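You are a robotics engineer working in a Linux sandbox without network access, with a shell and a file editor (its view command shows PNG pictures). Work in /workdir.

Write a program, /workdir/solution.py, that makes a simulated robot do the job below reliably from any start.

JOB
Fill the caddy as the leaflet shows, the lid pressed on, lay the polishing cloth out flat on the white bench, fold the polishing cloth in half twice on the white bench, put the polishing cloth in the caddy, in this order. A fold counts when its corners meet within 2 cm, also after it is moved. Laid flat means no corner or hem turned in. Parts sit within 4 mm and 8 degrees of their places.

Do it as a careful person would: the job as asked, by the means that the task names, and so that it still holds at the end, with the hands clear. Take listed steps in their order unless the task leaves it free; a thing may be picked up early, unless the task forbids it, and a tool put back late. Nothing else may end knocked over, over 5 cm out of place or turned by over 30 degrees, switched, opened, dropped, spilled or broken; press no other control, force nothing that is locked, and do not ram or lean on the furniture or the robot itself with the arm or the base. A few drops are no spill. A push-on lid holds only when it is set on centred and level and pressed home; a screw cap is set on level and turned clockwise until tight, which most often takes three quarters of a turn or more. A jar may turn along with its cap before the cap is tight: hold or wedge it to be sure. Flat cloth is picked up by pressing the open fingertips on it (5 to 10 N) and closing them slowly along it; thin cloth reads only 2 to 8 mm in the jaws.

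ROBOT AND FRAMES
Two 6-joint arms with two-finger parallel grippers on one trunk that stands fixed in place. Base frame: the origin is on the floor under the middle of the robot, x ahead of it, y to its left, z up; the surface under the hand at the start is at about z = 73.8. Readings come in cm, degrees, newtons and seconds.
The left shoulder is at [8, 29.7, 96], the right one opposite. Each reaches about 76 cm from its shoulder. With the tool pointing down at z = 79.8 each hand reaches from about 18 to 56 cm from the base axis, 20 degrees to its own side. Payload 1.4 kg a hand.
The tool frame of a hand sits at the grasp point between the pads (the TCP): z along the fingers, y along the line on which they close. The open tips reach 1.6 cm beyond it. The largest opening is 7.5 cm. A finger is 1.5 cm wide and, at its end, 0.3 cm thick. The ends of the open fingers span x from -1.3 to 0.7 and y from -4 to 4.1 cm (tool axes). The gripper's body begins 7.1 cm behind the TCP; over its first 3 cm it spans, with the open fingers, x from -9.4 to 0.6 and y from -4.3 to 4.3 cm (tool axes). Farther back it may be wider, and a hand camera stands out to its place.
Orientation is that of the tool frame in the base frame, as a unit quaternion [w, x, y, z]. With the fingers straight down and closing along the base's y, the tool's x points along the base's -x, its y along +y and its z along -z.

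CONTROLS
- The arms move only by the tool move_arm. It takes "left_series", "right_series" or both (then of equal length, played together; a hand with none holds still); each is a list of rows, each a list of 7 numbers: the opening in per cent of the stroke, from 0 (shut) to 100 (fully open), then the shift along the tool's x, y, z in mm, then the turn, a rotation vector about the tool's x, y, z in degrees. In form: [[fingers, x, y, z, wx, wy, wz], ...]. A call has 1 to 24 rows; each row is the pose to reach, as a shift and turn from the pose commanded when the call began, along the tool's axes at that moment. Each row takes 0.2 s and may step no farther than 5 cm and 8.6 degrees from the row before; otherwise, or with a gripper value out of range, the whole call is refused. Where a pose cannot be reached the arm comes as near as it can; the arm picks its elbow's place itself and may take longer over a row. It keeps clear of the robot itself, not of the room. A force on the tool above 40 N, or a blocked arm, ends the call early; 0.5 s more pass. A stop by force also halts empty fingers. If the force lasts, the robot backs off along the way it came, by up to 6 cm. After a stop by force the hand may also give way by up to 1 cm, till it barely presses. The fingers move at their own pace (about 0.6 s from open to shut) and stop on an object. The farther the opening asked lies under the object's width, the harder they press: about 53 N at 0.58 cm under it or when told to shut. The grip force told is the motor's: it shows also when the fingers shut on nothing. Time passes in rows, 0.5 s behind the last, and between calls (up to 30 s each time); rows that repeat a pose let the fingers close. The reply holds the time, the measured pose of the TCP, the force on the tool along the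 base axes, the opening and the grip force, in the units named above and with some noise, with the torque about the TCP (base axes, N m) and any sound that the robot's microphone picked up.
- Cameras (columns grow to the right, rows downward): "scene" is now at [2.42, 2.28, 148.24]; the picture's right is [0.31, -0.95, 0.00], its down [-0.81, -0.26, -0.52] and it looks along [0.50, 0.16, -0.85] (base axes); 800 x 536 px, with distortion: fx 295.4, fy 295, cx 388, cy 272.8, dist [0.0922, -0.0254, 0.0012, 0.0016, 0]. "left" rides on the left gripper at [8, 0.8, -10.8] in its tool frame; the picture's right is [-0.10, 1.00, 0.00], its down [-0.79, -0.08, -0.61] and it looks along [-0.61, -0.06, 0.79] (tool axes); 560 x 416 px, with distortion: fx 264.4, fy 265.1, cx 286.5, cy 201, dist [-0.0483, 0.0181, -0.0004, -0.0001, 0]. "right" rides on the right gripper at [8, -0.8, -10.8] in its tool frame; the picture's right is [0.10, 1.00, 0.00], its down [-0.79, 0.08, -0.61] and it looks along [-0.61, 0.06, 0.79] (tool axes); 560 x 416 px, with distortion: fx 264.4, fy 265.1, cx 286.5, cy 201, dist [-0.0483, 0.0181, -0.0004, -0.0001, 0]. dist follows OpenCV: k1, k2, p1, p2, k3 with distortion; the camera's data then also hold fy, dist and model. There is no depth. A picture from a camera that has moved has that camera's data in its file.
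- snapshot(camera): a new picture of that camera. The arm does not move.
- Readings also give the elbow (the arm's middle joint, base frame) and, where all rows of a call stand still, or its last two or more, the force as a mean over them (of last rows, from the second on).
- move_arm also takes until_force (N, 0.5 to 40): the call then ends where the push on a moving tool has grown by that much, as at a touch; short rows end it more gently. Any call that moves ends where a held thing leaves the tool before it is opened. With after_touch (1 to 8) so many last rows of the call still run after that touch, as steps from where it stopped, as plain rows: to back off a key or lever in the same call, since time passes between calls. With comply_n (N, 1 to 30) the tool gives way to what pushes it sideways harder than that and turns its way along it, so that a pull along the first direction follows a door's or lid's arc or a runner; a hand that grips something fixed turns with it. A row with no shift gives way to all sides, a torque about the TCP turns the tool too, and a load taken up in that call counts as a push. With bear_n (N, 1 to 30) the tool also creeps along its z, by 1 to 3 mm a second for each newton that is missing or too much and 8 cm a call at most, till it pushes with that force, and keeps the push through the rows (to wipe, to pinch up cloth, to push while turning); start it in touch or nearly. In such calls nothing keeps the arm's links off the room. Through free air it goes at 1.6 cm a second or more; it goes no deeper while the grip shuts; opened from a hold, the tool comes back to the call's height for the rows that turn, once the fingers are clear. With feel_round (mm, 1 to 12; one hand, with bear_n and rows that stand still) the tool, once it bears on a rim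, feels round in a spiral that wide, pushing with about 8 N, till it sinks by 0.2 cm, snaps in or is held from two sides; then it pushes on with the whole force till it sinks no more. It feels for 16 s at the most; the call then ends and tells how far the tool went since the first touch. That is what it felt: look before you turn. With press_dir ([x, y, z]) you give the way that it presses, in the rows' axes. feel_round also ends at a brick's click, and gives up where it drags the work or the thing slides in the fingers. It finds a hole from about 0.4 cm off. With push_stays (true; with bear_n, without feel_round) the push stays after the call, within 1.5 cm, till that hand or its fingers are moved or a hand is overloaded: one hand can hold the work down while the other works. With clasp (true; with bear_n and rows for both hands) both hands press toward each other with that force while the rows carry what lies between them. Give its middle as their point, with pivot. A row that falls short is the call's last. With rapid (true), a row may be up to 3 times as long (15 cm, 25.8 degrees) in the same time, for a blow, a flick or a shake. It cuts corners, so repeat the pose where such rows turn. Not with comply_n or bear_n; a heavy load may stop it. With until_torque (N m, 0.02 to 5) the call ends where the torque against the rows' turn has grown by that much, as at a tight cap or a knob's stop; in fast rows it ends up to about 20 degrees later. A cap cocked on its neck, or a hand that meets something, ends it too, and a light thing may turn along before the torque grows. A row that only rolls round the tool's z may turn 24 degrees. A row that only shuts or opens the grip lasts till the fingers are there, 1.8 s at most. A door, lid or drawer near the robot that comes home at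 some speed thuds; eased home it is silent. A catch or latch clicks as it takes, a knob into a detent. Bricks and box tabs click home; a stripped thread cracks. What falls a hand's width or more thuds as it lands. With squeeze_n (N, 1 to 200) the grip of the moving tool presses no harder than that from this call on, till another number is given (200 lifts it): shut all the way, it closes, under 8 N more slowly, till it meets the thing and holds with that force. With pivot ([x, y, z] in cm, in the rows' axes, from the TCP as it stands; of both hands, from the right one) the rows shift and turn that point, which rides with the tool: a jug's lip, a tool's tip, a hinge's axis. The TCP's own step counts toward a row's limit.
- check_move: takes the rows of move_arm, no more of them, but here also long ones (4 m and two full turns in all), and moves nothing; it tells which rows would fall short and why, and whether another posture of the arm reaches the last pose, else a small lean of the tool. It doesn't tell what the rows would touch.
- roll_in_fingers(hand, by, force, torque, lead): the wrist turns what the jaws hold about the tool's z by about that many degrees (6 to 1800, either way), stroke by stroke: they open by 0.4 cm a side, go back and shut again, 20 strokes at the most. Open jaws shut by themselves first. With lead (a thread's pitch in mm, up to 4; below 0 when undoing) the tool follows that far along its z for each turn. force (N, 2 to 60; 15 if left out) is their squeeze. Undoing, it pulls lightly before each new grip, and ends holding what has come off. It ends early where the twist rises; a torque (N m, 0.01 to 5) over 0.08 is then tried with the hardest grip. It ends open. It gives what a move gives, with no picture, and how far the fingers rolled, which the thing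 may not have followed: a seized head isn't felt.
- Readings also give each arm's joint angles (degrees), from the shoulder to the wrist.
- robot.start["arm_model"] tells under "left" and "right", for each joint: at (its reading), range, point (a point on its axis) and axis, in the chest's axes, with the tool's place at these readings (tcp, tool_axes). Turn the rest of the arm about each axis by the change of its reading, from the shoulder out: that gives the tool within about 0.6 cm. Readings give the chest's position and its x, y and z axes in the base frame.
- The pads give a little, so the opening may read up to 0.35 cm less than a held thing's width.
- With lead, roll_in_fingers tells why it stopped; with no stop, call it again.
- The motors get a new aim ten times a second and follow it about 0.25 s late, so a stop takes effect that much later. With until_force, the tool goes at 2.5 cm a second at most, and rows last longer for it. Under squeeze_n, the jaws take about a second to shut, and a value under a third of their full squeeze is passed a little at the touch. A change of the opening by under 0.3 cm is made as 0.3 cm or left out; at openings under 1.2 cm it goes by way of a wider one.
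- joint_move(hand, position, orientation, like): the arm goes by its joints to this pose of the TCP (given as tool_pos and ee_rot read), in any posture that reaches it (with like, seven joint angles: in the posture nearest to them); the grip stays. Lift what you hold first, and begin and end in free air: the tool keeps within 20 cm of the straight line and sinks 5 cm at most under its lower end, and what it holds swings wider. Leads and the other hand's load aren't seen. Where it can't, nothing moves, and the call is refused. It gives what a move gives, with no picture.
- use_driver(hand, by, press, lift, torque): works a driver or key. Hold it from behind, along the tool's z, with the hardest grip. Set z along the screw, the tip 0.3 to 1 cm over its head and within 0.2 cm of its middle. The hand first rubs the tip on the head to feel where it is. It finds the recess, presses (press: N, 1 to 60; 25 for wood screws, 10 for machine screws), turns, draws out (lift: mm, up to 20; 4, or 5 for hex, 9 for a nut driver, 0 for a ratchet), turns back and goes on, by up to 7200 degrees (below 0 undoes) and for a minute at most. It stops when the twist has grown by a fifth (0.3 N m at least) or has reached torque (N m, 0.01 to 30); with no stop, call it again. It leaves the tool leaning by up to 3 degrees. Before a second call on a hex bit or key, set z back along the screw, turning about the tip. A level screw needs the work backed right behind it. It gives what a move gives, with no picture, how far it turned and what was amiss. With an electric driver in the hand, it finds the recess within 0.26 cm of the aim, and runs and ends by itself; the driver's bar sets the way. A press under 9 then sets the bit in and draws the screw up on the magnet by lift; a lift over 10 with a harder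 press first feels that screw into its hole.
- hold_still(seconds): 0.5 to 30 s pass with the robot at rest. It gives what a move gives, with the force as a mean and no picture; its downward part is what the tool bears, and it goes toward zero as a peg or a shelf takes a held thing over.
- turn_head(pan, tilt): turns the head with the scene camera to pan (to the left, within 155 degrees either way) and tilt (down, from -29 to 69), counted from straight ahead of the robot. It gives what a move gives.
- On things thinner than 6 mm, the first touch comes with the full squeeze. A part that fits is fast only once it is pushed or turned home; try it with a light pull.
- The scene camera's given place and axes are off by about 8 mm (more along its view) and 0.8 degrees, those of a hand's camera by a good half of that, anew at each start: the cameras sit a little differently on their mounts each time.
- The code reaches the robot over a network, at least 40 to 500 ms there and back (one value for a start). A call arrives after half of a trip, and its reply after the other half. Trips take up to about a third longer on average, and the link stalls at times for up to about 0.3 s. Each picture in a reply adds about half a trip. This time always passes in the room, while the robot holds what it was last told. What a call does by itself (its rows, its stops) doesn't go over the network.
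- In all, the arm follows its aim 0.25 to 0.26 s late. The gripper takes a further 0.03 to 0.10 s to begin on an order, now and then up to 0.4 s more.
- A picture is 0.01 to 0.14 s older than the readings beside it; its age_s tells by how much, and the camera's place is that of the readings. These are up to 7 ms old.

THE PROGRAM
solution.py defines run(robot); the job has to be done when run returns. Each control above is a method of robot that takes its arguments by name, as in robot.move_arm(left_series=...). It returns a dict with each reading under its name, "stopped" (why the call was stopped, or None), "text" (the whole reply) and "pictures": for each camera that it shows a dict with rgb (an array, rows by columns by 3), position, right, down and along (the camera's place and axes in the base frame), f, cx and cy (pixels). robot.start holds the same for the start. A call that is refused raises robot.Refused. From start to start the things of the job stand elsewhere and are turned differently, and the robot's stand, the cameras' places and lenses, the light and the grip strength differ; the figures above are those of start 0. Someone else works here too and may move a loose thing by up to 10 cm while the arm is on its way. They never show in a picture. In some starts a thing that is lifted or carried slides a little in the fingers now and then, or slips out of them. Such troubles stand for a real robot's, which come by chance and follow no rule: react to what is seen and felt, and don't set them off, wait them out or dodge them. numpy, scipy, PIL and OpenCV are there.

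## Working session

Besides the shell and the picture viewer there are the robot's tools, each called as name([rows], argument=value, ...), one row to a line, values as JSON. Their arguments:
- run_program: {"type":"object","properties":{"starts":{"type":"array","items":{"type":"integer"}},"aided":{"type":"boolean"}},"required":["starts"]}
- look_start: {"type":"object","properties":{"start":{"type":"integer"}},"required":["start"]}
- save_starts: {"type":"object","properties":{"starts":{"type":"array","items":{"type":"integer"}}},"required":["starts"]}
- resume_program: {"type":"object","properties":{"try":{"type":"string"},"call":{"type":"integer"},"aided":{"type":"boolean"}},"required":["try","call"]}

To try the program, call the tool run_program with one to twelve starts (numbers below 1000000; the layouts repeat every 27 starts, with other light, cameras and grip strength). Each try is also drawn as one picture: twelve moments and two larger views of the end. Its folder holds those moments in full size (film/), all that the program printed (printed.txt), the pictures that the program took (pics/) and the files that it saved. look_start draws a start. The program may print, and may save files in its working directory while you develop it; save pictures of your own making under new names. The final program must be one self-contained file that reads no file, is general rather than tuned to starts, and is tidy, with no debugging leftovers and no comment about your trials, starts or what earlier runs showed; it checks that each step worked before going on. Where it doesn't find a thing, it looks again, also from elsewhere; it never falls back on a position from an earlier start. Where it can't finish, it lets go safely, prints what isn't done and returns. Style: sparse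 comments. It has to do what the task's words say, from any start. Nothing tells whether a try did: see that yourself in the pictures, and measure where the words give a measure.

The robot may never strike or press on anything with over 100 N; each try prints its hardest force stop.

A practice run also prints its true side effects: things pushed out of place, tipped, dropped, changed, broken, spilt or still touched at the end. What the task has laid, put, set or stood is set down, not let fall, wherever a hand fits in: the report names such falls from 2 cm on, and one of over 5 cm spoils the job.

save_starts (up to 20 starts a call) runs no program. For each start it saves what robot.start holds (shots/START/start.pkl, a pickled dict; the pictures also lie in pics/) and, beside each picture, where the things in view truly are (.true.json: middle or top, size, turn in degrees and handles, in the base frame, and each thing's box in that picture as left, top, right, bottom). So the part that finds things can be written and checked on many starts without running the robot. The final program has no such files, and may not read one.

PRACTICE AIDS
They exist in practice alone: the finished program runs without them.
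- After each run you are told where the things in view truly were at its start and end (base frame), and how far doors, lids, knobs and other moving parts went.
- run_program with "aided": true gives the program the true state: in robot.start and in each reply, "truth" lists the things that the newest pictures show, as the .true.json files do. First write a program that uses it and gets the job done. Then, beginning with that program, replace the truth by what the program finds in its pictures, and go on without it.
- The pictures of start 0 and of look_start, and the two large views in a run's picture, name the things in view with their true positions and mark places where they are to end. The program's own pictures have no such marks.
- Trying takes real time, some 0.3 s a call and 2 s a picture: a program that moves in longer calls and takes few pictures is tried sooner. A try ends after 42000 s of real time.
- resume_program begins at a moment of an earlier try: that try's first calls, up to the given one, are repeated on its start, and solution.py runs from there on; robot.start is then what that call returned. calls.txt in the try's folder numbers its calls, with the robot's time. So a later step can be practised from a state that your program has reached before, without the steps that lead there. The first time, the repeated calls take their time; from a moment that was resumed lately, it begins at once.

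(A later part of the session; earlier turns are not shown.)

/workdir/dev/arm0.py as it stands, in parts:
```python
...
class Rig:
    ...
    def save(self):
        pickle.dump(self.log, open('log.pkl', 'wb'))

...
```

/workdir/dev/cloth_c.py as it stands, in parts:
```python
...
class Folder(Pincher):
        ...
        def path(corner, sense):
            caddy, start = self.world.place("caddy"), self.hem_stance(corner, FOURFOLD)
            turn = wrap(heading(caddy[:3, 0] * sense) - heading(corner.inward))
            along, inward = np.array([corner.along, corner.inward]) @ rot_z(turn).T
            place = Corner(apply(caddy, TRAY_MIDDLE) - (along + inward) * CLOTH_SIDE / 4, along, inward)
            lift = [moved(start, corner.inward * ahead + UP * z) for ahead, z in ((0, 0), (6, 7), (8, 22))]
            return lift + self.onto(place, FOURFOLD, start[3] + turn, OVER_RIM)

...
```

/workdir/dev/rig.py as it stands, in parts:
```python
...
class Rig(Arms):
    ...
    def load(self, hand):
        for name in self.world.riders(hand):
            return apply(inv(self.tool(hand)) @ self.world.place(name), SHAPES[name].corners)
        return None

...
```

```bash
cd /workdir; sed -n 401,770p dev/cloth.py
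```

```text
            return outline
        turn = wrap(heading(hems[0][0].along) - heading(site[:3, 0]), 90)
        start = pose(rot_z(turn) @ site[:3, :3], outline.quad().mean(0))
        lead = np.clip(4 * (inv(start) @ site)[0, 3], -9, 9)
        return self.see_cloth() if self.slide(start, site, [(lead, 9.5), (0.85 * lead, 8)]) else outline

    def slide_strip(self, outline, cost):
        """Slides the once folded cloth to where the second fold has most leeway. Gives whether it did."""
        def rate(T):
            return self.crowding(apply(T, rim)) + self.plan_second(hems_of(apply(T, quad)), T[:3, 0], self.onward)[0]

        start = pose(rot_z(heading(-outline.hem(self.sides[0])[0].inward)), outline.quad().mean(0))
        quad, rim = apply(inv(start), outline.quad()), apply(inv(start), outline.points[::8])
        moves = list(itertools.product((-3, 0, 3, 6), range(-9, 10, 3), (-12, 0, 12)))
        goals = [start @ pose(rot_z(turn), [x, y, 0]) for x, y, turn in moves]
        costs = np.minimum([rate(goal) for goal in goals], 30)
        best = np.argmin(costs + ndimage.uniform_filter(costs.reshape(4, 7, 3)).ravel() + norm(np.divide(moves, (5, 5, 12))))
        return costs[best] < min(cost, 30) - 4 and self.slide(start, goals[best], [(0, 9)])

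    def tidy(self, outline):
        outline = self.slide_to_site(outline)
        blunt = [corner for corner, _ in outline.hems() if outline.lack(corner) > 0.45]
        for corner in blunt:
            self.smooth(corner, outline.lack(corner))
        return self.see_cloth() if blunt else outline

    # Planning the folds

    def grips_on(self, grip, corner, onward=lambda grip: []):
        """The tilts at which a hand can sweep a hem and go on, as (cost, grip, the arm's balls on the way)."""
        for cost, tilt in zip(grip.dislike, (0, 12, 24)):
            grip = grip._replace(tilt=tilt)
            course = grip.course(corner)
            strain, balls = self.strain(grip.hand, course + onward(grip), len(course))
            if balls:
                yield cost + strain + max(0, 40 * self.wedging(grip, corner) - tilt) / 5, grip, balls

    def plan_pin(self, hand, point, corner, balls):
        """How a hand holds the cloth down while the other sweeps a hem. Gives (cost, stance)."""
        cost, ways = self.choose({hand: [stance_at(point + UP * 0.2, heading(-corner.inward), 24)]}, 80, flip=2, passing=balls[:6])
        return cost, ways and ways[hand][0]

    def plan_hem(self, holds, onward):
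        """How the hands take a hem by its corners, one after the other. Gives (cost, the holds with their grips, the pin)."""
        def options(grip, hand, corner, *more):
            return [(cost, (grip, corner, *more), balls)
                    for cost, grip, balls in self.grips_on(grip._replace(hand=hand), corner, lambda grip: onward(grip, corner, *more))]

        def pins(hand, corner, *_):
            for tilt in (12, 24, 36):
                stance = SINGLE._replace(hand=hand, tilt=tilt).stance(corner, 2, 6, 0, 0)
                cost, balls = self.strain(hand, [stance], 1)
                if balls:
                    yield cost + tilt / 100, stance, balls[0]

        best = (np.inf,)
        for first, second in (holds, holds[::-1]):
            firsts = options(SINGLE, *first)
            seconds = firsts and options(RAISED, *second)
            pinned = seconds and list(pins(*second))
            for a, b, pin in itertools.product(firsts, seconds, pinned):
                cost = a[0] + b[0] + pin[0] + 3 * (first[0] in self.fumbled)
                if cost < best[0]:
                    cost += self.clash(min(map(apart, a[2][:6] + a[2][6:7] * 6 + a[2][6:], [pin[2]] * 6 + b[2])))
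                    best = min(best, (cost, [a[1], b[1]], pin[1]), key=by_score)
        return best

    def plan_first(self, hems):
        """Gives (cost, each hand's grip with its corner and that one's mate, the pin, how far to tow, the second fold's way)."""
        best = (np.inf,)
        for pairs, tow in itertools.product(facing(hems), (16, 12, 8, 3)):
            holds = [(hand, corner, mate.shifted(mate.inward * (tow - 1))) for hand, (corner, mate) in zip(HANDS, pairs)]
            strip = np.array([holds[0][2].at(0, FOLDED), holds[1][2].at(0, FOLDED), holds[1][2].point, holds[0][2].point])
            cost = self.crowding(np.linspace(strip, np.roll(strip, 1, 0), 8).reshape(-1, 3))
            strain, *plan = self.plan_hem(holds, lambda *hold: first_fold(*hold, tow)) if cost + 1 < best[0] else [np.inf]
            if cost + strain + 0.5 < best[0]:
                later, *second = self.plan_second(hems_of(strip), pairs[0][0].inward)
                onward = second[1].inward if second else pairs[0][0].along
                best = min(best, (cost + strain + min(later, 30), *plan, tow, onward), key=by_score)
        return best

    def plan_second(self, hems, side, onward=UP):
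        """Gives (cost, grip, corner, its mate, the other hand's stance)."""
        best = (np.inf,)
        for (corner, mate), hand in itertools.product(sum(facing(hems), []), HANDS):
            if abs(corner.along @ side) < 0.7:
                continue
            grip = DOUBLE._replace(hand=hand, aside=FOLDED - 3.6 if corner.along @ side > 0 else DOUBLE.aside)
            for cost, grip, balls in self.grips_on(grip, corner, lambda grip: second_fold(grip, corner, mate)):
                cost += 12 * (corner.inward @ onward < -0.5)
                if cost + 0.3 < best[0]:
                    extra, pin = self.plan_pin(OTHER[hand], corner.at(FOLDED / 2, 17), corner, balls)
                    best = min(best, (cost + extra, grip, corner, mate, pin), key=by_score)
        return best

    def tray_corners(self, spin):
        caddy = self.world.place("caddy")
        middle = pose(caddy[:3, :3], self.grounded(apply(caddy, TRAY_MIDDLE)))
        return [corner for corner in sum(square_hems(middle, FOLDED), ()) if corner.spin == spin]

    def plan_stow(self, loose):
        """Gives (cost, grip, corner, which of the tray's corners it goes to, the other hand's stance)."""
        best = (np.inf,)
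        for corner, hand in itertools.product((loose, loose.turned()), HANDS):
            for cost, grip, balls in self.grips_on(STACK._replace(hand=hand), corner):
                if cost + 0.3 < best[0]:
                    extra, pin = self.plan_pin(OTHER[hand], corner.at(FOLDED / 2, 12), corner, balls)
                    for index, place in enumerate(self.tray_corners(corner.spin) if cost + extra < best[0] else []):
                        strain = self.strain(hand, stowing(grip, corner, place), 0)[0]
                        best = min(best, (cost + extra + strain, grip, corner, index, pin), key=by_score)
        return best

    def plan_shove(self, loose):
        """How to push and turn the folded cloth so that it can be stowed. Gives (cost, ways, turn)."""
        start, trials = self.grounded(loose.at(FOLDED / 2, FOLDED / 2)), []
        root = min(map(arm_root, HANDS), key=lambda root: norm(root - self.world.place("caddy")[:3, 3]))
        rim = np.array([toward(angle) for angle in range(0, 360, 20)]) * 0.65 * FOLDED
        for spot, hand, extra in itertools.product(plane_grid(pose(p=start), (12, 12), 4).reshape(-1, 3), HANDS, (0, 25, -25, 50, -50)):
            turn = wrap(heading(spot - root) + extra - heading(loose.diagonal))
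            ahead = heading((start + spot) / 2 - arm_root(hand))
            for tilt in (0, 15, 30):
                way = np.linspace(stance_at(start, ahead - turn / 2, tilt), stance_at(spot, ahead + turn / 2, tilt), 5)
                if not any(self.reach(hand, stance)[1] for stance in way[[0, -1]]):
                    cost = self.crowding(spot + rim) + norm(spot - start) / 15 + abs(turn) / 90 + (abs(extra) + tilt) / 50
                    trials.append((cost + max(0, norm((spot - root) * LEVEL) - 54) / 3, hand, way, turn))
                    break
        best = (np.inf,)
        for count, (cost, hand, way, turn) in enumerate(sorted(trials, key=by_score)[:80]):
            if cost + count / 5 < best[0] and self.strain(hand, way, 1)[0] < 3:
                stows = [self.plan_stow(loose.swung(turn + error, start).shifted(way[-1, :3] - start))[0] for error in (-8, 8)]
                best = min(best, (cost + min(stows) + min(np.ptp(np.minimum(stows, 99)), 6) / 2, {hand: way}, turn), key=by_score)
        return best

    # Folding and stowing

    def find_corner(self, grip, corner):
        outline = self.close_look(grip.hand, corner.point)
        found = outline.corner(corner, grip.width)
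        dbg("corner", self, outline, corner, found)
        return found

    def take_layers(self, grip, corner):
        """Sweeps a hem till all its layers are in the jaws. Gives the corner as it was seen."""
        hand = grip.hand
        for bank, press, least in ((15, 3.5, 0.8), (10, 4.5, 0.5), (22, 3, 0), (18, 2, 0)):
            found = self.find_corner(grip, corner)
            if not found or norm(found.point - corner.point) > 6.5:
                raise Slip("the cloth wasn't where it had been seen")
            corner = found
            self.sweep(grip, corner, bank, press / (2 if grip.pointed else 1), least)
            if self.has_cloth(hand) and grip.thickness < self.gap(hand) < grip.thickness + 0.4:
                return corner
            self.carry({hand: [moved(self.stance[hand], UP)]})
            self.let_go([hand], -corner.inward)
            self.sync(hand)
            self.carry({hand: [drawn_back(grip.watching(corner))]})
            if grip.pointed and self.leeway() < 0.25:
                raise Misfold("the cloth's layers may have been pushed apart")
        self.fumbled = [hand]
        raise Blocked("the cloth's hem wasn't gripped")

    def take_pinned(self, grip, corner, pin):
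        other = OTHER[grip.hand]
        self.make_way({grip.hand: [grip.watching(corner)]})
        self.hover(grip.hand, grip.watching(corner), WIDE)
        self.hover(other, pin, WIDE)
        self.touch(other, pin, 4)
        try:
            return self.take_layers(grip, corner)
        finally:
            self.carry({other: [moved(pin, UP * 6 + corner.inward * 3)]})

    def take_both(self, holds, pin):
        """The first hand takes its corner and lifts it, which raises the hem for the second."""
        first, second = map(list, holds)
        first[1] = self.take_pinned(*first[:2], pin)
        self.lead({first[0].hand: [first[0].holding(first[1], 0, 1, first[0].bank), first[0].holding(first[1], 1.2, 5, 22)]})
        for hand in HANDS:
            self.sync(hand)
        self.carry({second[0].hand: [drawn_back(second[0].watching(second[1]))]}, free=True)
        second[1] = self.take_layers(*second[:2])
        return first, second

    def lead(self, ways, step=1.2):
        self.carry({hand: [self.eased(hand, stance) for stance in way] for hand, way in ways.items()}, step, free=True)
        if not all(map(self.has_cloth, ways)):
            raise Slip("the cloth has slipped")

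    def close_fold(self, hands, mate):
        self.lead({hand: [self.stance[hand]] for hand in hands})
        dbg("tell", self, "down", hands[0], mate)
        self.let_go(hands, -mate.inward, 6.5 - max(0, self.stance[hands[0]][5] * mate.spin) / 20)
        dbg("tell", self, "off", hands[0], mate)
        self.sides.append(-mate.inward)

    def fold_once(self, outline):
        cost, *plan = self.plan_first(outline.hems())
        dbg("fold", self, cost, plan)
        if np.isinf(cost):
            raise Blocked("the cloth lies badly for folding")
        holds, pin, tow, self.onward = plan
        skew = SKEW * np.sign(left_of(holds[0][1].inward) @ self.onward)
        holds = self.take_both(holds, pin)
        span = self.span()
        for stage in (slice(1), slice(1, 4), slice(4, 5), slice(5, 6), slice(6, 7)):
            if stage.stop > 4:
                holds = [(grip, corner, self.find_corner(grip, mate) or mate) for grip, corner, mate in holds]
            ways = {hold[0].hand: np.array(first_fold(*hold, tow, skew)[stage]) for hold in holds}
            between = ways["left"][:, :3] - ways["right"][:, :3]
            for hand, way in ways.items():
                way[:, :3] += SIDE[hand] * (unit(between) * span - between) / 2
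            self.lead(ways)
            for hand in HANDS:
                self.sync(hand)
        self.close_fold(list(ways), holds[0][2])

    def corners_apart(self, loose):
        """How far the folded cloth's four corners lie apart, by a look along each of their hems."""
        widths = []
        for corner, order in ((loose, 1), (loose.turned(), -1)):
            eyes = [(cost + height / 6, corner.at(run, -0.5, height))
                    for (run, cost), height in itertools.product(((-11, 0), (-6, 0.7), (8, 3), (16, 3.5)), (17, 21))]
            hand = self.vantage(HANDS, eyes, corner.at(1, 1))
            if hand:
                view = self.look(hand)
                view.clear &= ~self.cover(view, "caddy")
                seen = stagger(view, corner)
                dbg("apart", self, corner, seen)
                widths += [seen[::order]] if seen else []
        return norm(np.max(widths + [(0.5, 0.5)], 0)) + 0.2 * (len(widths) < 2)

    def lay_over(self, grip, corner, mate):
        """Swings the held hem onto its mate, while the other hand watches how their loose corners meet."""
        hand, other, way = grip.hand, OTHER[grip.hand], second_fold(grip, corner, mate)
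        loose = Corner(mate.at(FOLDED, 0), -mate.along, mate.inward) if grip.aside > FOLDED / 2 else mate
        self.lead({hand: way[:1]})
        self.sync(hand)
        dbg("tell", self, "lift", hand, corner)
        eyes = [(far / 12 + abs(aside) / 5 + height / 8 - 4, loose.at(aside, -far, height))
                for far, height, aside in itertools.product((28, 34, 40), (12, 15, 18, 21), (0, 3, -3, 6, -6))]
        passing = [self.reach(hand, stance)[0] for stance in way + [withdrawn(way[-1], -mate.inward)]]
        watched = self.vantage([other], eyes, loose.at(2, 1, 1), 3.5, passing)
        if not watched:
            self.make_way({hand: way})
        self.lead({hand: way[1:]}, 1.0)
        shift = np.zeros(2)
        for gain in (1, 0.6):
            view = watched and self.look(other)
            miss = view and shortfall(view, loose, self.tips(hand), ~self.cover(view, "bench"))
            dbg("side", self, watched, hand, loose, miss)
            if miss is None:
                miss = np.array([0.5 * (not shift.any()), -shift[1]])
            shift = shift * [1, 0] - miss * [gain, 1]
            self.lead({hand: [moved(way[-1], shift @ [loose.along, loose.inward])]}, 0.5)
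            if abs(miss[0]) < 0.7:
                break

    def fold_again(self, outline):
        cost, *plan = self.plan_second(outline.hems(), self.sides[0], self.onward)
        dbg("fold", self, cost, plan)
        if cost > 9 and self.slide_strip(outline, cost):
            return
        if cost > 30:
            raise Blocked("the cloth lies badly for folding")
        grip, corner, mate, pin = plan
        self.make_way({grip.hand: [grip.watching(mate)]})
        self.hover(grip.hand, grip.watching(mate), WIDE)
        mate = self.find_corner(grip, mate)
        if not mate:
            raise Slip("the cloth wasn't where it had been seen")
        self.lay_over(grip, self.take_pinned(grip, corner, pin), mate)
        self.close_fold([grip.hand], mate)

    def leeway(self):
        """Grows with the time spent."""
        spent = self.state["clock"] / PATIENCE
        return 0.4 * spent ** 2 if spent < 1 else np.inf

    def stow(self, outline):
        """Takes the folded cloth a step toward the tray while its corners meet. Gives whether it lies well there."""
        loose = max(outline.hem(self.sides[0]), key=lambda corner: corner.point @ self.sides[1])
        self.sides[:] = -loose.inward, -loose.along
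        if self.past_tray(outline.points).min() < 0:
            raise Misfold("the cloth has fallen onto the caddy")
        cost, *plan = self.plan_stow(loose)
        dbg("fold", self, cost, plan)
        if cost > 5:
            better, *shove = self.plan_shove(loose)
            dbg("lay", self, better, shove and shove[0])
            if better + 1 < cost:
                ways, turn = shove
                self.shove(ways)
                self.sides[:] = [rot_z(turn) @ side for side in self.sides]
                return False
        if np.isinf(cost):
            raise Blocked("the folded cloth can't be brought to the caddy")
        if self.corners_apart(loose) > MEET + self.leeway() + 0.2:
            raise Misfold("the cloth's corners don't meet")
        grip, corner, index, pin = plan
        corner = self.take_pinned(grip, corner, pin)
        for stage in (slice(1), slice(1, len(RAISE))):
            way = stowing(grip, corner, self.tray_corners(corner.spin)[index])
            self.lead({grip.hand: way[stage]})
            self.sync(grip.hand)
            dbg("tell", self, "lift", grip.hand, corner)
            self.make_way({grip.hand: way})
        self.overview()
        place = self.tray_corners(corner.spin)[index]
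        ways = {grip.hand: stowing(grip, corner, place)[len(RAISE):]}
        self.settle(ways)
        self.lead(ways, 1.0)
        dbg("tell", self, "down", grip.hand, place)
        self.let_go([grip.hand], -place.diagonal)
        dbg("tell", self, "off", grip.hand, place)
        outline = self.see_cloth(stowed=True)
        loose = min((corner for corner, _ in outline.hems()), key=lambda corner: norm(corner.point - place.point))
        self.untidy = self.corners_apart(loose.shifted(-0.7 * UP)) if self.past_tray(outline.points).max() < 1.3 else np.inf
        if self.untidy > MEET + self.leeway():
            raise Misfold("the cloth doesn't lie neatly in the caddy")
        return True

    def put_down(self):
        """After a mishap: lowers what the hands hold of the cloth onto the bench."""
        hands = [hand for hand in HANDS if self.has_cloth(hand)]
        if hands:
            self.carry({hand: [np.r_[self.grounded(self.stance[hand]) + UP * 1.5, self.stance[hand][3:]]] for hand in hands})
            self.let_go(hands, np.zeros(3))

    def lay_flat(self, outline, anew):
        """Lifts and lays the cloth till it lies flat with no corner or hem turned in. Gives its outline."""
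        things = np.array([self.world.place(name)[:2, 3] for name in self.world.riders(None)])
        if things.shape != self.things.shape or np.abs(things - self.things).max() > 1:
            self.site, self.things = self.find_site(), things
        area = 0.0
        for lays in range(30):
            try:
                if outline.flaw([]) < 1 + 0.03 * lays and (lays or not anew):
                    outline = self.tidy(outline)
                    if outline.flaw([]) < 1.2 + 0.03 * lays and all(outline.lack(corner) < TURNED_IN for corner, _ in outline.hems()):
                        return outline
                self.stale, area = (self.stale + 1) * (abs(outline.area - area) < 40), outline.area
                self.spread(outline, lambda: self.dice.normal(0, 0.03 + 0.06 * self.stale))
            except Slip as slip:
                dbg("slip", self, slip)
                self.put_down()
            outline = self.see_cloth()
        raise Trouble("the cloth doesn't lie flat")

    def pack_cloth(self):
        """Takes the cloth on, step by step, from whatever state it is seen in."""
        sides, stuck = self.sides, 0
        while True:
            outline, astray = self.see_cloth(), stuck > 3
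            while sides and (astray or outline.flaw(sides) > 2.4):
                sides.pop()
            try:
                if not sides:
                    self.fold_once(self.lay_flat(outline, astray))
                elif len(sides) == 1:
                    self.fold_again(outline)
                elif self.stow(outline):
                    return
                stuck = 0
            except Misfold as misfold:
                dbg("slip", self, misfold)
                sides.clear()
            except Slip as slip:
                dbg("slip", self, slip)
                stuck = stuck % 4 + 1 + isinstance(slip, Blocked)
                self.put_down()
```

```bash
cd /workdir; ls runs/143_start309/pics | grep png | sort -n | tail -14 | tr '\n' ' '; echo; ls runs/143_start305/pics | grep png | sort -n | sed -n 40,85p | tr '\n' ' '; python - <<'E'
from PIL import Image
import glob,os
fs=sorted(glob.glob('runs/143_start309/pics/*.png'),key=lambda f:int(os.path.basename(f).split('_')[0]))
fs=[f for f in fs if 1815<=int(os.path.basename(f).split('_')[0])<=1908][-6:]
print(fs)
W=Image.new('RGB',(3*620,2*416))
for k,f in enumerate(fs):
    im=Image.open(f); im=im.resize((int(im.width*416/im.height),416)); W.paste(im,((k%3)*620,(k//3)*416))
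W.save('v/a309.png')
E
```

```text
1792_left.png 1807_right.png 1838_scene.png 1841_left.png 1853_right.png 1886_scene.png 1889_left.png 1901_right.png 1925_scene.png 1927_left.png 1939_right.png 1972_scene.png 1974_scene.png 1976_scene.png 
114_right.png 116_right.png 118_right.png 122_right.png 124_right.png 126_right.png 128_right.png 131_right.png 137_right.png 139_right.png 141_right.png 146_right.png 148_right.png 150_right.png 153_right.png 155_right.png 157_right.png 159_right.png 161_right.png 163_right.png 168_right.png 172_left.png 174_left.png 178_left.png 182_left.png 184_left.png 186_left.png 188_left.png 190_left.png 194_left.png 195_left.png 197_left.png 199_left.png 201_left.png 203_left.png 205_left.png 207_left.png 210_left.png 212_left.png 214_left.png 217_left.png 219_left.png 221_left.png 224_left.png 227_left.png 229_left.png ['runs/143_start309/pics/1838_scene.png', 'runs/143_start309/pics/1841_left.png', 'runs/143_start309/pics/1853_right.png', 'runs/143_start309/pics/1886_scene.png', 'runs/143_start309/pics/1889_left.png', 'runs/143_start309/pics/1901_right.png']
```

View /workdir/v/a309.png

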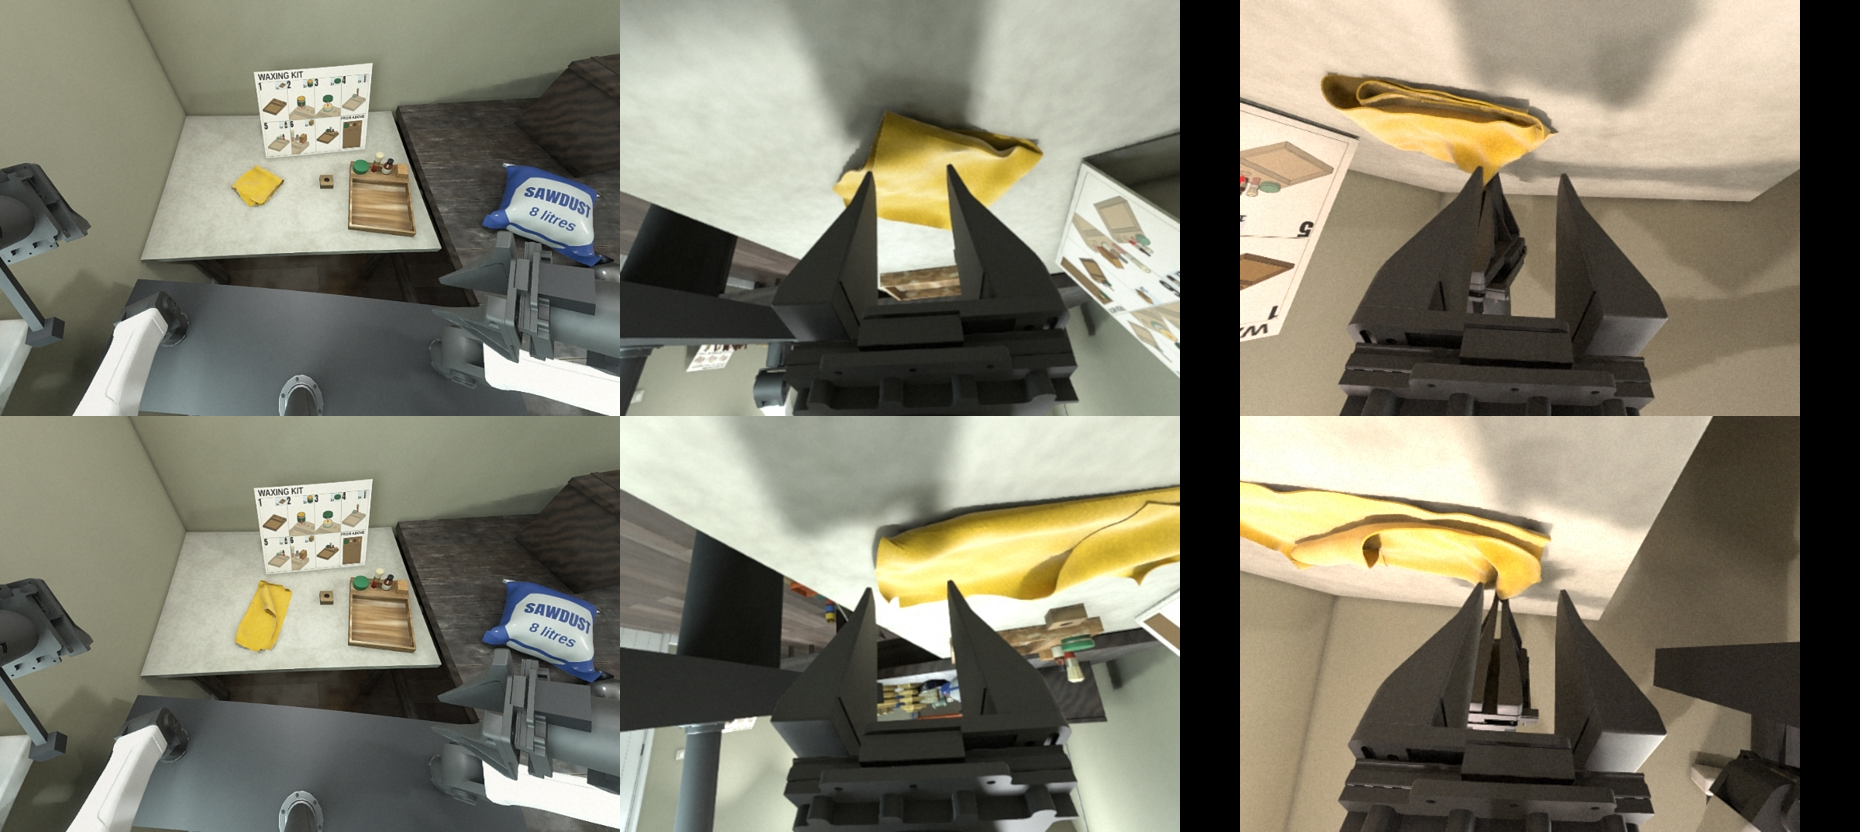

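```bash
cd /workdir; python - <<'E'
from PIL import Image
import glob,os,json
fs=['runs/143_start309/pics/'+n+'.png' for n in ('1925_scene','1927_left','1972_scene','1939_right')]
W=Image.new('RGB',(800+722,2*536))
for k,f in enumerate(fs):
    im=Image.open(f); im=im.resize((int(im.width*536/im.height),536)); W.paste(im,((k%2)*800,(k//2)*536))
    print(json.load(open(f[:-3]+'json')))
W.save('v/b309.png')
fs=['runs/143_start305/pics/'+n+'_right.png' for n in ('107','111','114','116','118','122','124','126','128','131','137','139')]
W=Image.new('RGB',(4*480,3*356))
for k,f in enumerate(fs):
    W.paste(Image.open(f).resize((480,356)),((k%4)*480,(k//4)*356))
W.save('v/b305.png')
E
```

```text
{'position': [2.7, 0.6, 148.18], 'right': [0.0826, -0.9966, 0.0], 'down': [-0.8534, -0.0707, -0.5164], 'along': [0.5146, 0.0427, -0.8564], 'f': 299.2, 'cx': 388.0, 'cy': 272.8, 'fy': 298.8, 'dist': [0.0922, -0.0254, 0.0012, 0.0016, 0], 'model': 'radial', 'age_s': 0.047}
{'position': [37.66, 40.78, 85.57], 'right': [0.996, 0.0353, 0.0828], 'down': [-0.0681, -0.3057, 0.9497], 'along': [0.0589, -0.9515, -0.3021], 'f': 264.4, 'cx': 286.5, 'cy': 201.0, 'fy': 265.1, 'dist': [-0.0483, 0.0181, -0.0004, -0.0001, 0], 'model': 'radial', 'age_s': 0.043}
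{'position': [2.7, 0.6, 148.18], 'right': [0.0826, -0.9966, 0.0], 'down': [-0.8535, -0.0707, -0.5164], 'along': [0.5146, 0.0426, -0.8564], 'f': 299.2, 'cx': 388.0, 'cy': 272.8, 'fy': 298.8, 'dist': [0.0922, -0.0254, 0.0012, 0.0016, 0], 'model': 'radial', 'age_s': 0.033}
{'position': [42.84, -5.55, 85.63], 'right': [-0.9893, -0.1402, -0.0389], 'down': [-0.0788, 0.2914, 0.9533], 'along': [-0.1223, 0.9462, -0.2994], 'f': 264.4, 'cx': 286.5, 'cy': 201.0, 'fy': 265.1, 'dist': [-0.0483, 0.0181, -0.0004, -0.0001, 0], 'model': 'radial', 'age_s': 0.028}
```

View /workdir/v/b309.png

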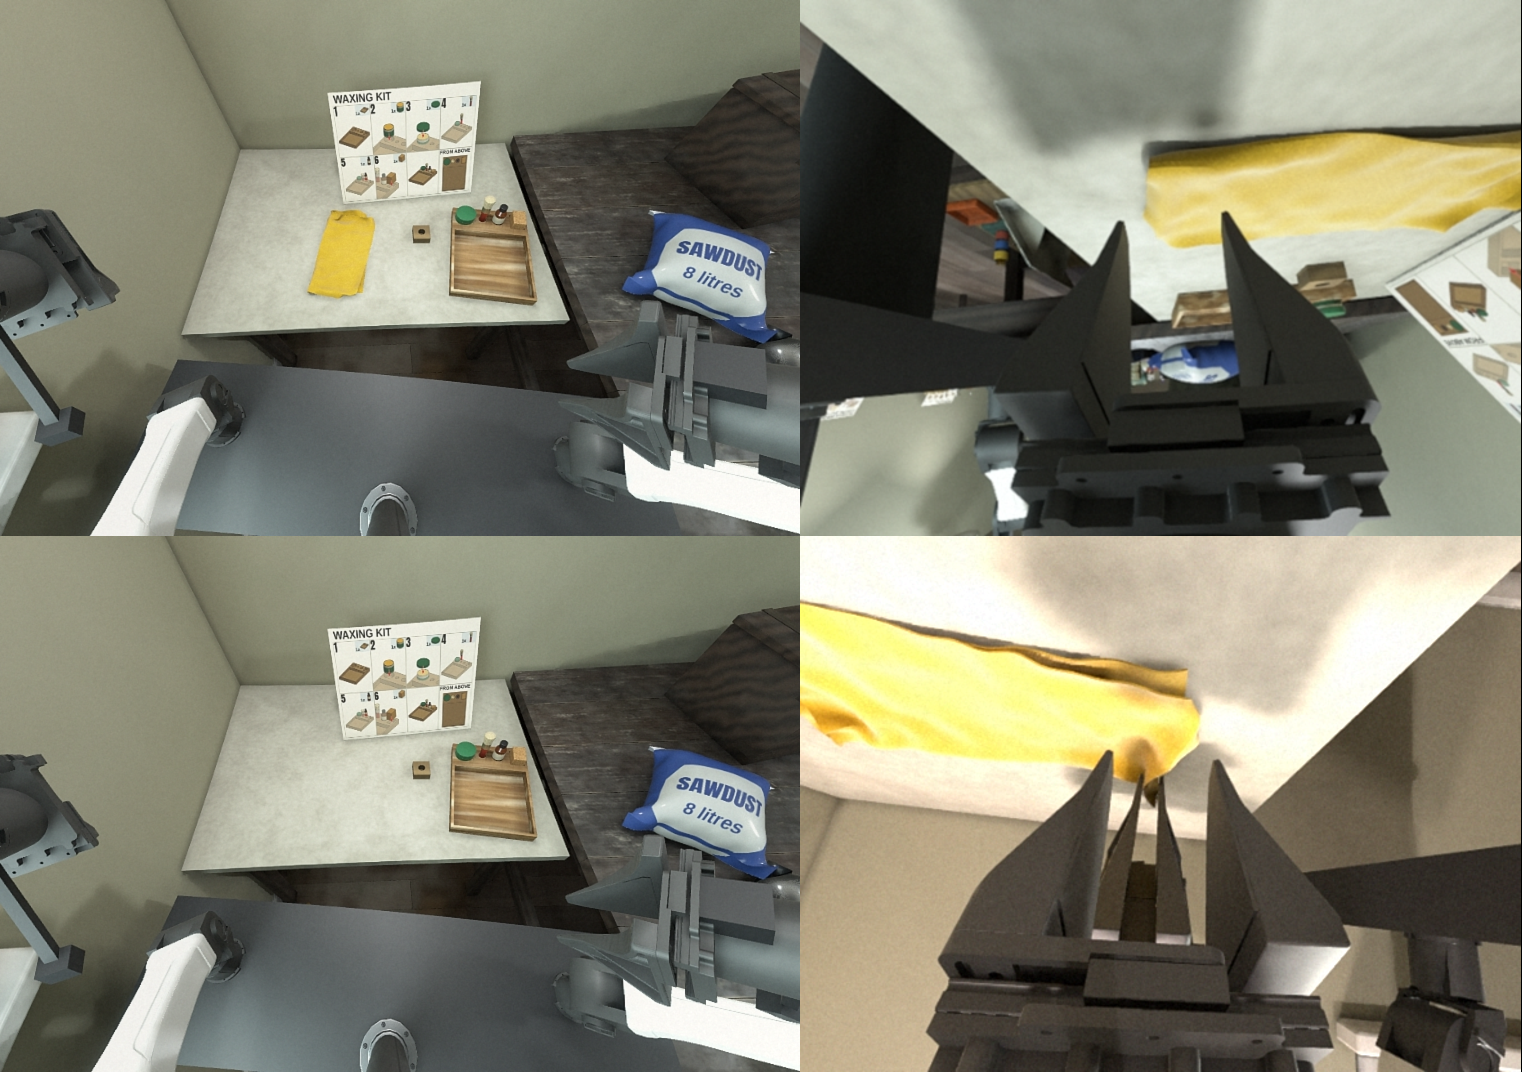

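View /workdir/v/b305.png

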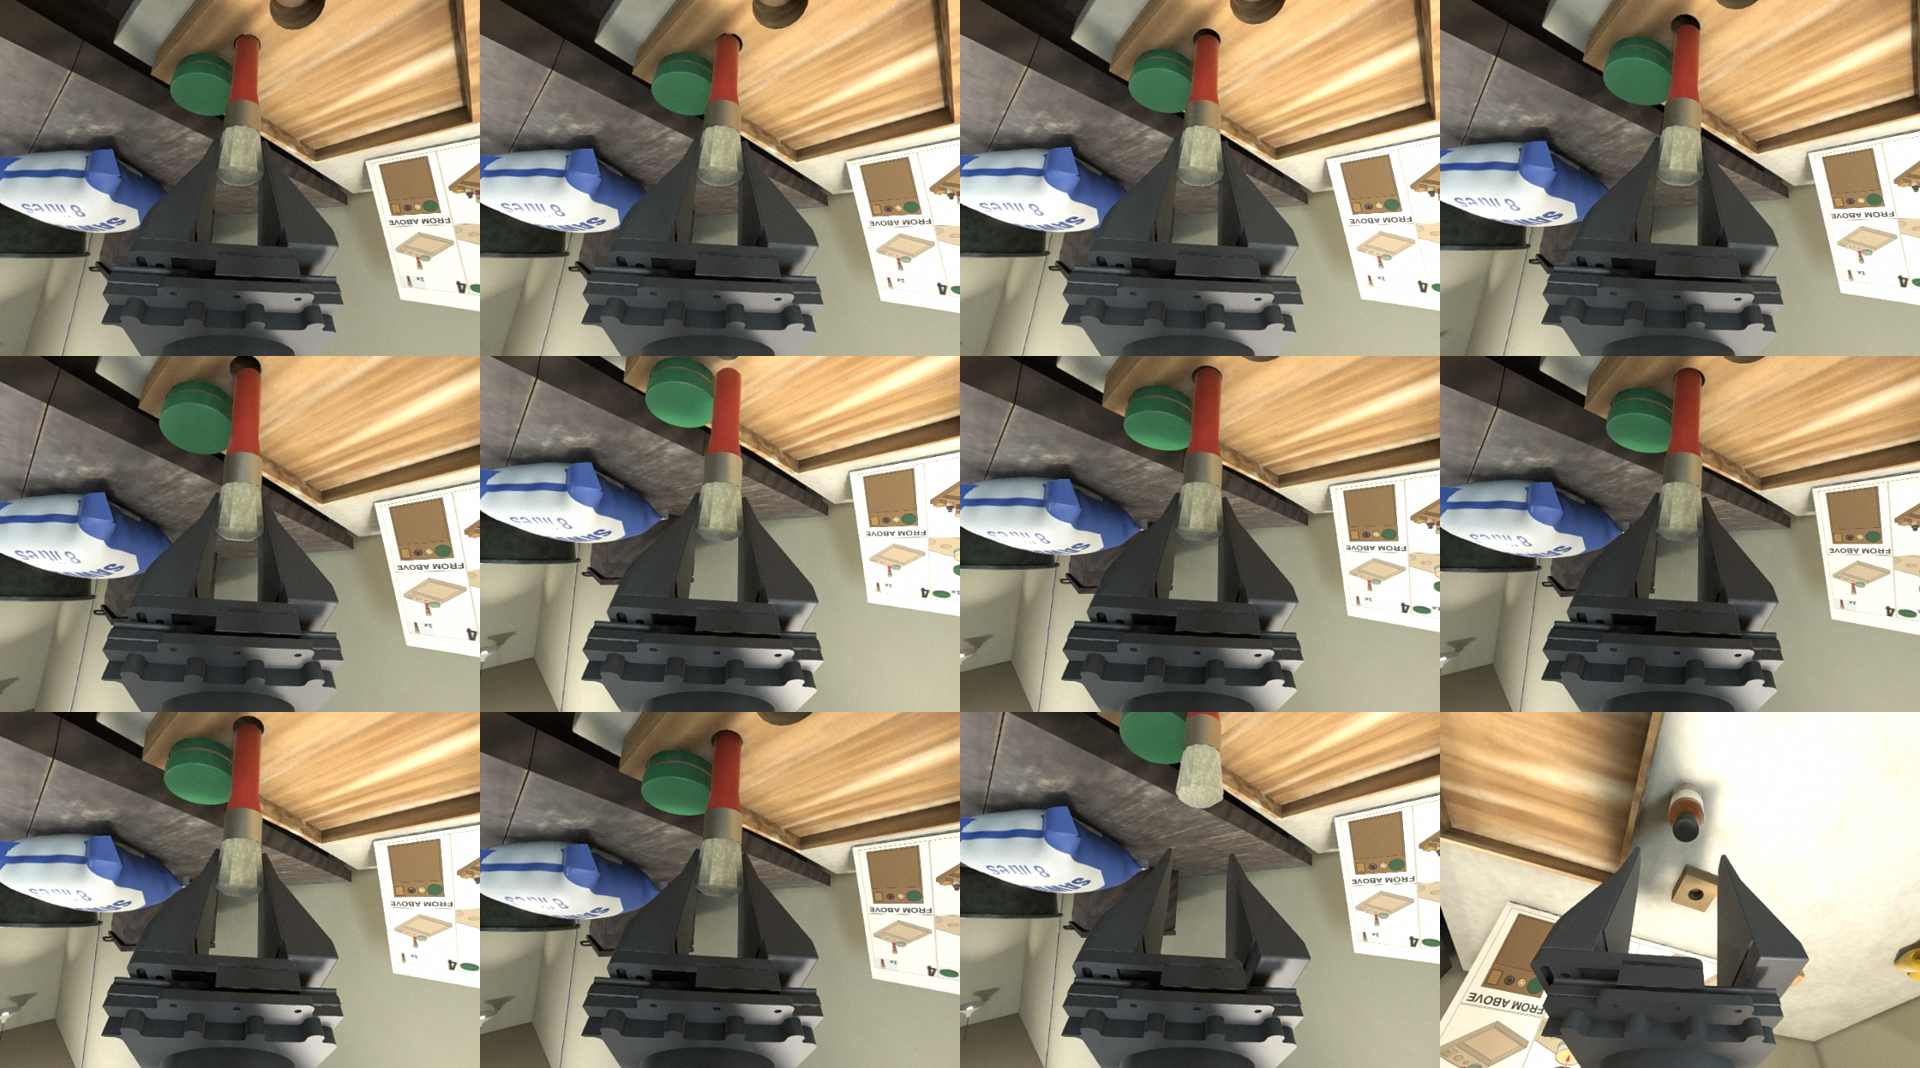

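```bash
cd /workdir; cat dev/rig.py
```

```text
# ---------------------------------------------------------------- looking and moving

class Rig(Arms):
    """The arms and cameras in the room; poses here are true ones, as far as the pictures tell."""

    def __init__(self, robot):
        super().__init__(robot)
        views = {hand: View(robot.snapshot(camera=hand)["pictures"][hand]) for hand in HANDS}
        self.world = World({hand: inv(fk(hand, self.q[hand])) @ views[hand].told for hand in HANDS})
        self.world.q = self.q
        self.white = {}
        self.heap = np.zeros((0, 3))
        self.fingers_seen = {}
        for hand, view in views.items():
            view.hand, view.q = hand, self.q[hand]
            self.fingers_seen[hand] = self.gap(hand) > 7 and self.world.observe_fingers(view, self.gap(hand)) > 0.7

    @property
    def bench(self):
        return self.world.place("bench")

    def tool(self, hand):
        return self.world.tool(hand, self.q[hand])

    def solve(self, hand, T, strict=True):
        q = ik(hand, T, strict)
        if q is None:
            return None
        q = q - self.world.joint_error(hand, q)
        if strict and ((q < JOINT_MIN) | (q > JOINT_MAX)).any():
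            return None
        return np.clip(bent(q, JOINT_MIN[2]), JOINT_MIN, JOINT_MAX)

    def at_rest(self, hand, view):
        before, self.q[hand] = self.q[hand], ik(hand, view.told @ inv(self.world.mounts[hand]), False)
        return row_share(hand, before, self.q[hand]) < 0.04

    def look(self, hand=None):
        camera = hand or "scene"
        for _ in range(4):
            view = View(self.robot.snapshot(camera=camera)["pictures"][camera])
            if not hand or self.at_rest(hand, view):
                break
        view.hand = hand
        if hand:
            view.q = self.q[hand]
            self.world.arm_moved(hand, view.q)
            if not self.fingers_seen[hand] and self.gap(hand) > 4 and not self.world.riders(hand):
                self.fingers_seen[hand] = self.world.observe_fingers(view, self.gap(hand)) > 0.7
        view.T = self.world.camera(view)
        back = inv(view.T)
        hidden = view.hull(apply(back, SHELF.corners + SHELF_AT), 3) & (hand is None)
        for other in HANDS:
            for points in gripper_parts(self.gap(other)):
                hidden |= view.hull(apply(back @ self.tool(other), points), 4)
            q = self.q[other] + self.world.joint_error(other, self.q[other])
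            for a, b, radius in limbs(other, q) if other != hand else []:
                hidden |= view.hull(apply(back, np.vstack([a + BALL * (radius + 0.7), b + BALL * (radius + 0.7)])), 3)
        view.clear = ~hidden
        if "bench" in self.world.slot:
            self.balance(view)
        dbg("look", self, view)
        return view

    def balance(self, view):
        white, weight = bench_white(view, self.bench, ~self.cover(view, "bench"))
        total, sum_ = self.white.get(view.hand, (1e-3, 1e-3 * np.percentile(view.smooth, 70, axis=(0, 1))))
        self.white[view.hand] = total, sum_ = total + weight, sum_ + weight * white
        view.white = sum_ / total

    def cover(self, view, name):
        """The pixels in which other things stand before this one."""
        def far(thing):
            return norm(self.world.place(thing)[:2, 3] - view.T[:2, 3])

        mask = np.zeros_like(view.clear)
        for other, on in self.world.on.items():
            if other in (name, "leaflet", self.world.on.get(name)) or self.world.on.get(name) in HANDS:
                continue
            if name in ("bench", "caddy") or on in HANDS or far(other) < far(name) - 1:
                mask |= view.hull(apply(inv(view.T) @ self.world.place(other), SHAPES[other].corners), 2)
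        return mask

    def observe(self, view, name, need=0.5, commit=True):
        clear = view.clear
        edge_maps(view)
        view.clear = clear & ~self.cover(view, name)
        support = self.world.observe(view, name, need, commit)
        dbg("observe", self, view, name, support)
        view.clear = clear
        return support

    def in_sight(self, view, name):
        px = view.project(apply(self.world.place(name), np.vstack([P for _, P, _ in SHAPES[name].skin()])))
        return (view.shows(px) * (sample(np.float32(self.cover(view, name)), px) < 0.5)).mean()

    def distance(self, points, skip=(), low=0.0):
        """From points to the walls and to whatever stands on the bench."""
        local = apply(inv(self.bench), points)
        room = np.minimum(BENCH_HALF[0] - local[..., 0], BENCH_HALF[1] - local[..., 1]) - 1.0
        beside = local[..., 1] + BENCH_HALF[1]
        room = np.minimum(room, np.maximum(beside + 1, local[..., 2] - 4))
        room = np.minimum(room, np.maximum(beside + 12, local[..., 2] - 19))
        for name in self.world.on:
            if name in skip or self.world.on[name] in HANDS:
                continue
            local = apply(inv(self.world.place(name)), points)
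            if name == "leaflet":
                top = LEAFLET_FACE[2]
                before = local @ unit([-top[2], 0, top[0]])
                room = np.minimum(room, np.max([before, np.abs(local[..., 1]) - top[1], local[..., 2] - top[2]], 0) - 1)
            else:
                if name == "caddy":
                    in_tray = TRAY_HALF - np.abs(local - TRAY_MIDDLE)[..., :2].max(-1)
                    local[..., 2] += low + np.clip(in_tray, 0, CADDY_TOP - CADDY_FLOOR)
                near = (local[..., 2] ** 2 < 400) & (norm(local[..., :2]) < SHAPES[name].radius + 8)
                room[near] = np.minimum(room[near], SHAPES[name].distance(local[near]))
        if len(self.heap) and "cloth" not in skip:
            room = np.minimum(room, spatial.cKDTree(self.heap).query(points, distance_upper_bound=11)[0] - 2.5)
        return np.minimum(room, 8)

    def rooms(self, hand, qs, gap, load=None, skip=()):
        """Free space round the arm and its load, for each set of joint readings: to things, the trunk and the other arm."""
        qs = [q + self.world.joint_error(hand, q) for q in qs]
        local = np.vstack(gripper_parts(gap))
        grounded = local[:, 2] > -2
        if load is not None:
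            local, grounded = np.vstack([local, load]), np.r_[grounded, np.ones(len(load), bool)]
        balls = [limb_balls(hand, q) for q in qs]
        points = np.array([np.vstack([b, apply(fk(hand, q), local)]) for q, (b, _) in zip(qs, balls)])
        radii = np.r_[balls[0][1], np.zeros(len(local))]
        low = 1.3 * np.r_[0 * balls[0][1], grounded]
        things = (np.minimum(self.distance(points, skip, low), points[..., 2] - self.world.level + low) - radii).min(1)
        outer, size = points[:, 15:], radii[15:] + np.where(radii[15:] == CAMERA_SIZE, 4.0, 1.5)
        own = np.minimum(SHELF.distance(outer - SHELF_AT), norm(outer - arm_root(hand) + UP * 2) - 6) - size
        own = np.minimum(own.min(1), (norm(points[..., :2] - [-2, 0]) - radii).min(1) - 6)
        other, between = OTHER[hand], np.full(len(qs), 8.0)
        if other not in skip:
            centres, sizes = limb_balls(other, self.q[other])
            jaws = apply(fk(other, self.q[other]), np.vstack(gripper_parts(self.gap(other)))[::3])
            balls = np.c_[np.vstack([centres, jaws]), np.r_[sizes, np.ones(len(jaws))]]
            between = [apart(np.c_[P, radii], balls) - 3.5 for P in points]
        return np.c_[things, own, between]

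    def room(self, *arguments, **options):
        return self.rooms(*arguments, **options).min(1)

    def load(self, hand):
        for name in self.world.riders(hand):
            return apply(inv(self.tool(hand)) @ self.world.place(name), SHAPES[name].corners)
        return None

    def line(self, hand, goal, step=2.0, start=None, ease=True):
        """Joint readings along a straight way."""
        start = self.tool(hand) if start is None else start
        d = untwist(inv(start) @ goal)
        length = max(norm(d[:3]) / step, norm(d[3:]) / (2.2 * step), 0.01)
        t = np.linspace(0, 1, int(np.ceil(length)) + 1)[1:]
        if ease:
            t = np.r_[t[:-1], 1 - 0.25 * t[0], 1]
        return [self.solve(hand, blend(start, goal, k), False) for k in t]

    def go(self, hand, qs, grip=None, **options):
        grip = self.grip[hand] if grip is None else grip
        return self.follow({hand: [(q, grip) for q in qs]}, **options)

    def glide(self, hand, goal, step=1.5, grip=None, **options):
        return self.go(hand, self.line(hand, goal, step), grip, **options)

    def jaws(self, hand, grip, rows=2, **options):
        return self.play({hand: [(self.order[hand], grip)] * rows}, **options)

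    def detours(self, hand, ends):
        """Ways by the joints between two sets of readings, from the lowest to the most roundabout."""
        for out in (0, 9):
            for height, draw_in in ((0, 0), (8, 0), (12, 0), (16, 0), (20, 0), (25, 0), (25, 0.3), (34, 0.3)):
                sides = []
                for q in ends:
                    T = self.world.tool(hand, q)
                    up = shifted(T, UP * max(0, self.world.level + height - T[2, 3]) + [out * (T[0, 3] < 32), 0, 0])
                    sides.append([q] + self.line(hand, up, 1.5, T, False))
                middle = through(sides[0][-1], sides[1][-1])
                middle += np.outer(np.sin(np.linspace(0, np.pi, len(middle))), [0, -110, 60, 0, 0, 0]) * draw_in
                yield np.vstack([sides[0], middle, sides[1][::-1]])
        dice = np.random.default_rng(0)
        for _ in range(80 * (not self.world.riders(hand))):
            yield through(ends[0], *(0.8 * a + 0.2 * b + dice.normal(0, 18, 6) for a, b in (ends, ends[::-1])), ends[1])

    def route(self, hand, goal, gap, load=None, skip=()):
        """The first way to the goal that has room to spare, else the one with most room."""
        ends = [self.q[hand], goal]
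        tight = self.rooms(hand, ends, gap, load, skip)
        best = (-np.inf, None)
        for way in self.detours(hand, ends):
            way = np.clip([bent(q, JOINT_MIN[2]) for q in way], JOINT_MIN, JOINT_MAX)
            tips = np.array([fk(hand, q)[:3, 3] for q in way])
            allowed = np.min([tight[k] + 0.15 * norm(tips - tips[-k])[:, None] - 0.3 for k in (0, 1)], 0)
            spare = (self.rooms(hand, way, gap, load, skip) - np.minimum(allowed, 1.8)).min()
            if spare > best[0]:
                best = (spare, way)
            if spare > 0:
                break
        dbg("route", self, hand, len(best[1]), best[0], tight.min(1))
        if best[0] < -1.6 or tight[1, 2] < -6:
            raise Blocked(f"the {hand} arm has no free way")
        return thinned(hand, best[1], 0.82 if self.synced[hand] and best[0] > 0 else 0.4)

    def travel(self, hand, goal, grip=None, load=None, skip=()):
        """Takes a hand to a pose, or to joint readings, round whatever is in its way."""
        goal = goal if goal.ndim == 1 else self.solve(hand, goal, False)
        load = self.load(hand) if load is None else load
        for _ in range(4):
            why = self.go(hand, self.route(hand, goal, max(self.gap(hand), grip or 0), load, skip), grip)
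            if not why and not self.synced[hand] and self.room(hand, [self.q[hand]], self.gap(hand), load)[0] > 1.5:
                self.sync(hand)
            if not why or not why.startswith("short"):
                return why
            # Held off by the robot's own body: lifting the wrist frees the camera.
            self.go(hand, [np.clip(self.q[hand] - [0, 0, 0, 24, 0, 0], JOINT_MIN - 2, JOINT_MAX)])
        return why

    def hides(self, hand, q, watch):
        """The share of the watched points that the arm hides from the head."""
        eye = np.array([2.0, 0.0, 148.0])
        centres, radii = limb_balls(hand, q)
        centres = np.vstack([centres, apply(fk(hand, q), [[-3, 0, -6], [0, 0, -1]])]) - eye
        aside = norm(np.cross(unit(watch - eye)[:, None], centres)) - np.r_[radii, 7, 5]
        return (aside.min(1) < 2.5).mean()

    def park(self, hands=HANDS, watch=None, passing=()):
        """Draws arms back to where they hide least of the watched points, and let the other arm pass."""
        if watch is None:
            watch = plane_grid(self.bench @ pose(p=[-13, 0, 0]), (20, 45), 5).reshape(-1, 3)
        for hand in hands:
            qs = [np.array([heading(self.bench[:3, 0]) + SIDE[hand] * turn, *bend, 0, 0])
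                  for turn in (-60, -25, -10, 5, 25, 50, 80) for bend in ((-48, 100, 80), (-45, 130, 50), (15, 85, 55))]
            qs = [q for q in qs if abs(q[0]) < JOINT_MAX[0]]
            room = self.room(hand, qs, STROKE, skip=[OTHER[hand]])
            cost = [20 * self.hides(hand, q, watch) + max(0, 5 - free) + 0.004 * np.abs(q - self.q[hand]).max()
                    + 0.5 * (q[1] > 0) for q, free in zip(qs, room)]
            for other in passing:
                cost += np.maximum([7 - apart(arm_balls(hand, q), arm_balls(OTHER[hand], other)) for q in qs], 0)
            for k in np.argsort(cost)[:3]:
                with contextlib.suppress(Blocked):
                    if np.abs(qs[k] - self.q[hand]).max() < 5 or not self.travel(hand, qs[k]):
                        break


def through(*stops):
    return np.vstack([np.linspace(a, b, int(np.abs(b - a).max() / 2) + 2) for a, b in zip(stops, stops[1:])])


def thinned(hand, way, pace=0.82):
    """As few of the joint readings as make rows of a good length, with a soft end."""
    kept = [way[0]]
    for q, following in zip(way[1:], way[2:]):
        if row_share(hand, kept[-1], following) > pace:
            kept.append(q)
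    return kept[1:] + [0.25 * kept[-1] + 0.75 * way[-1], way[-1]]
```

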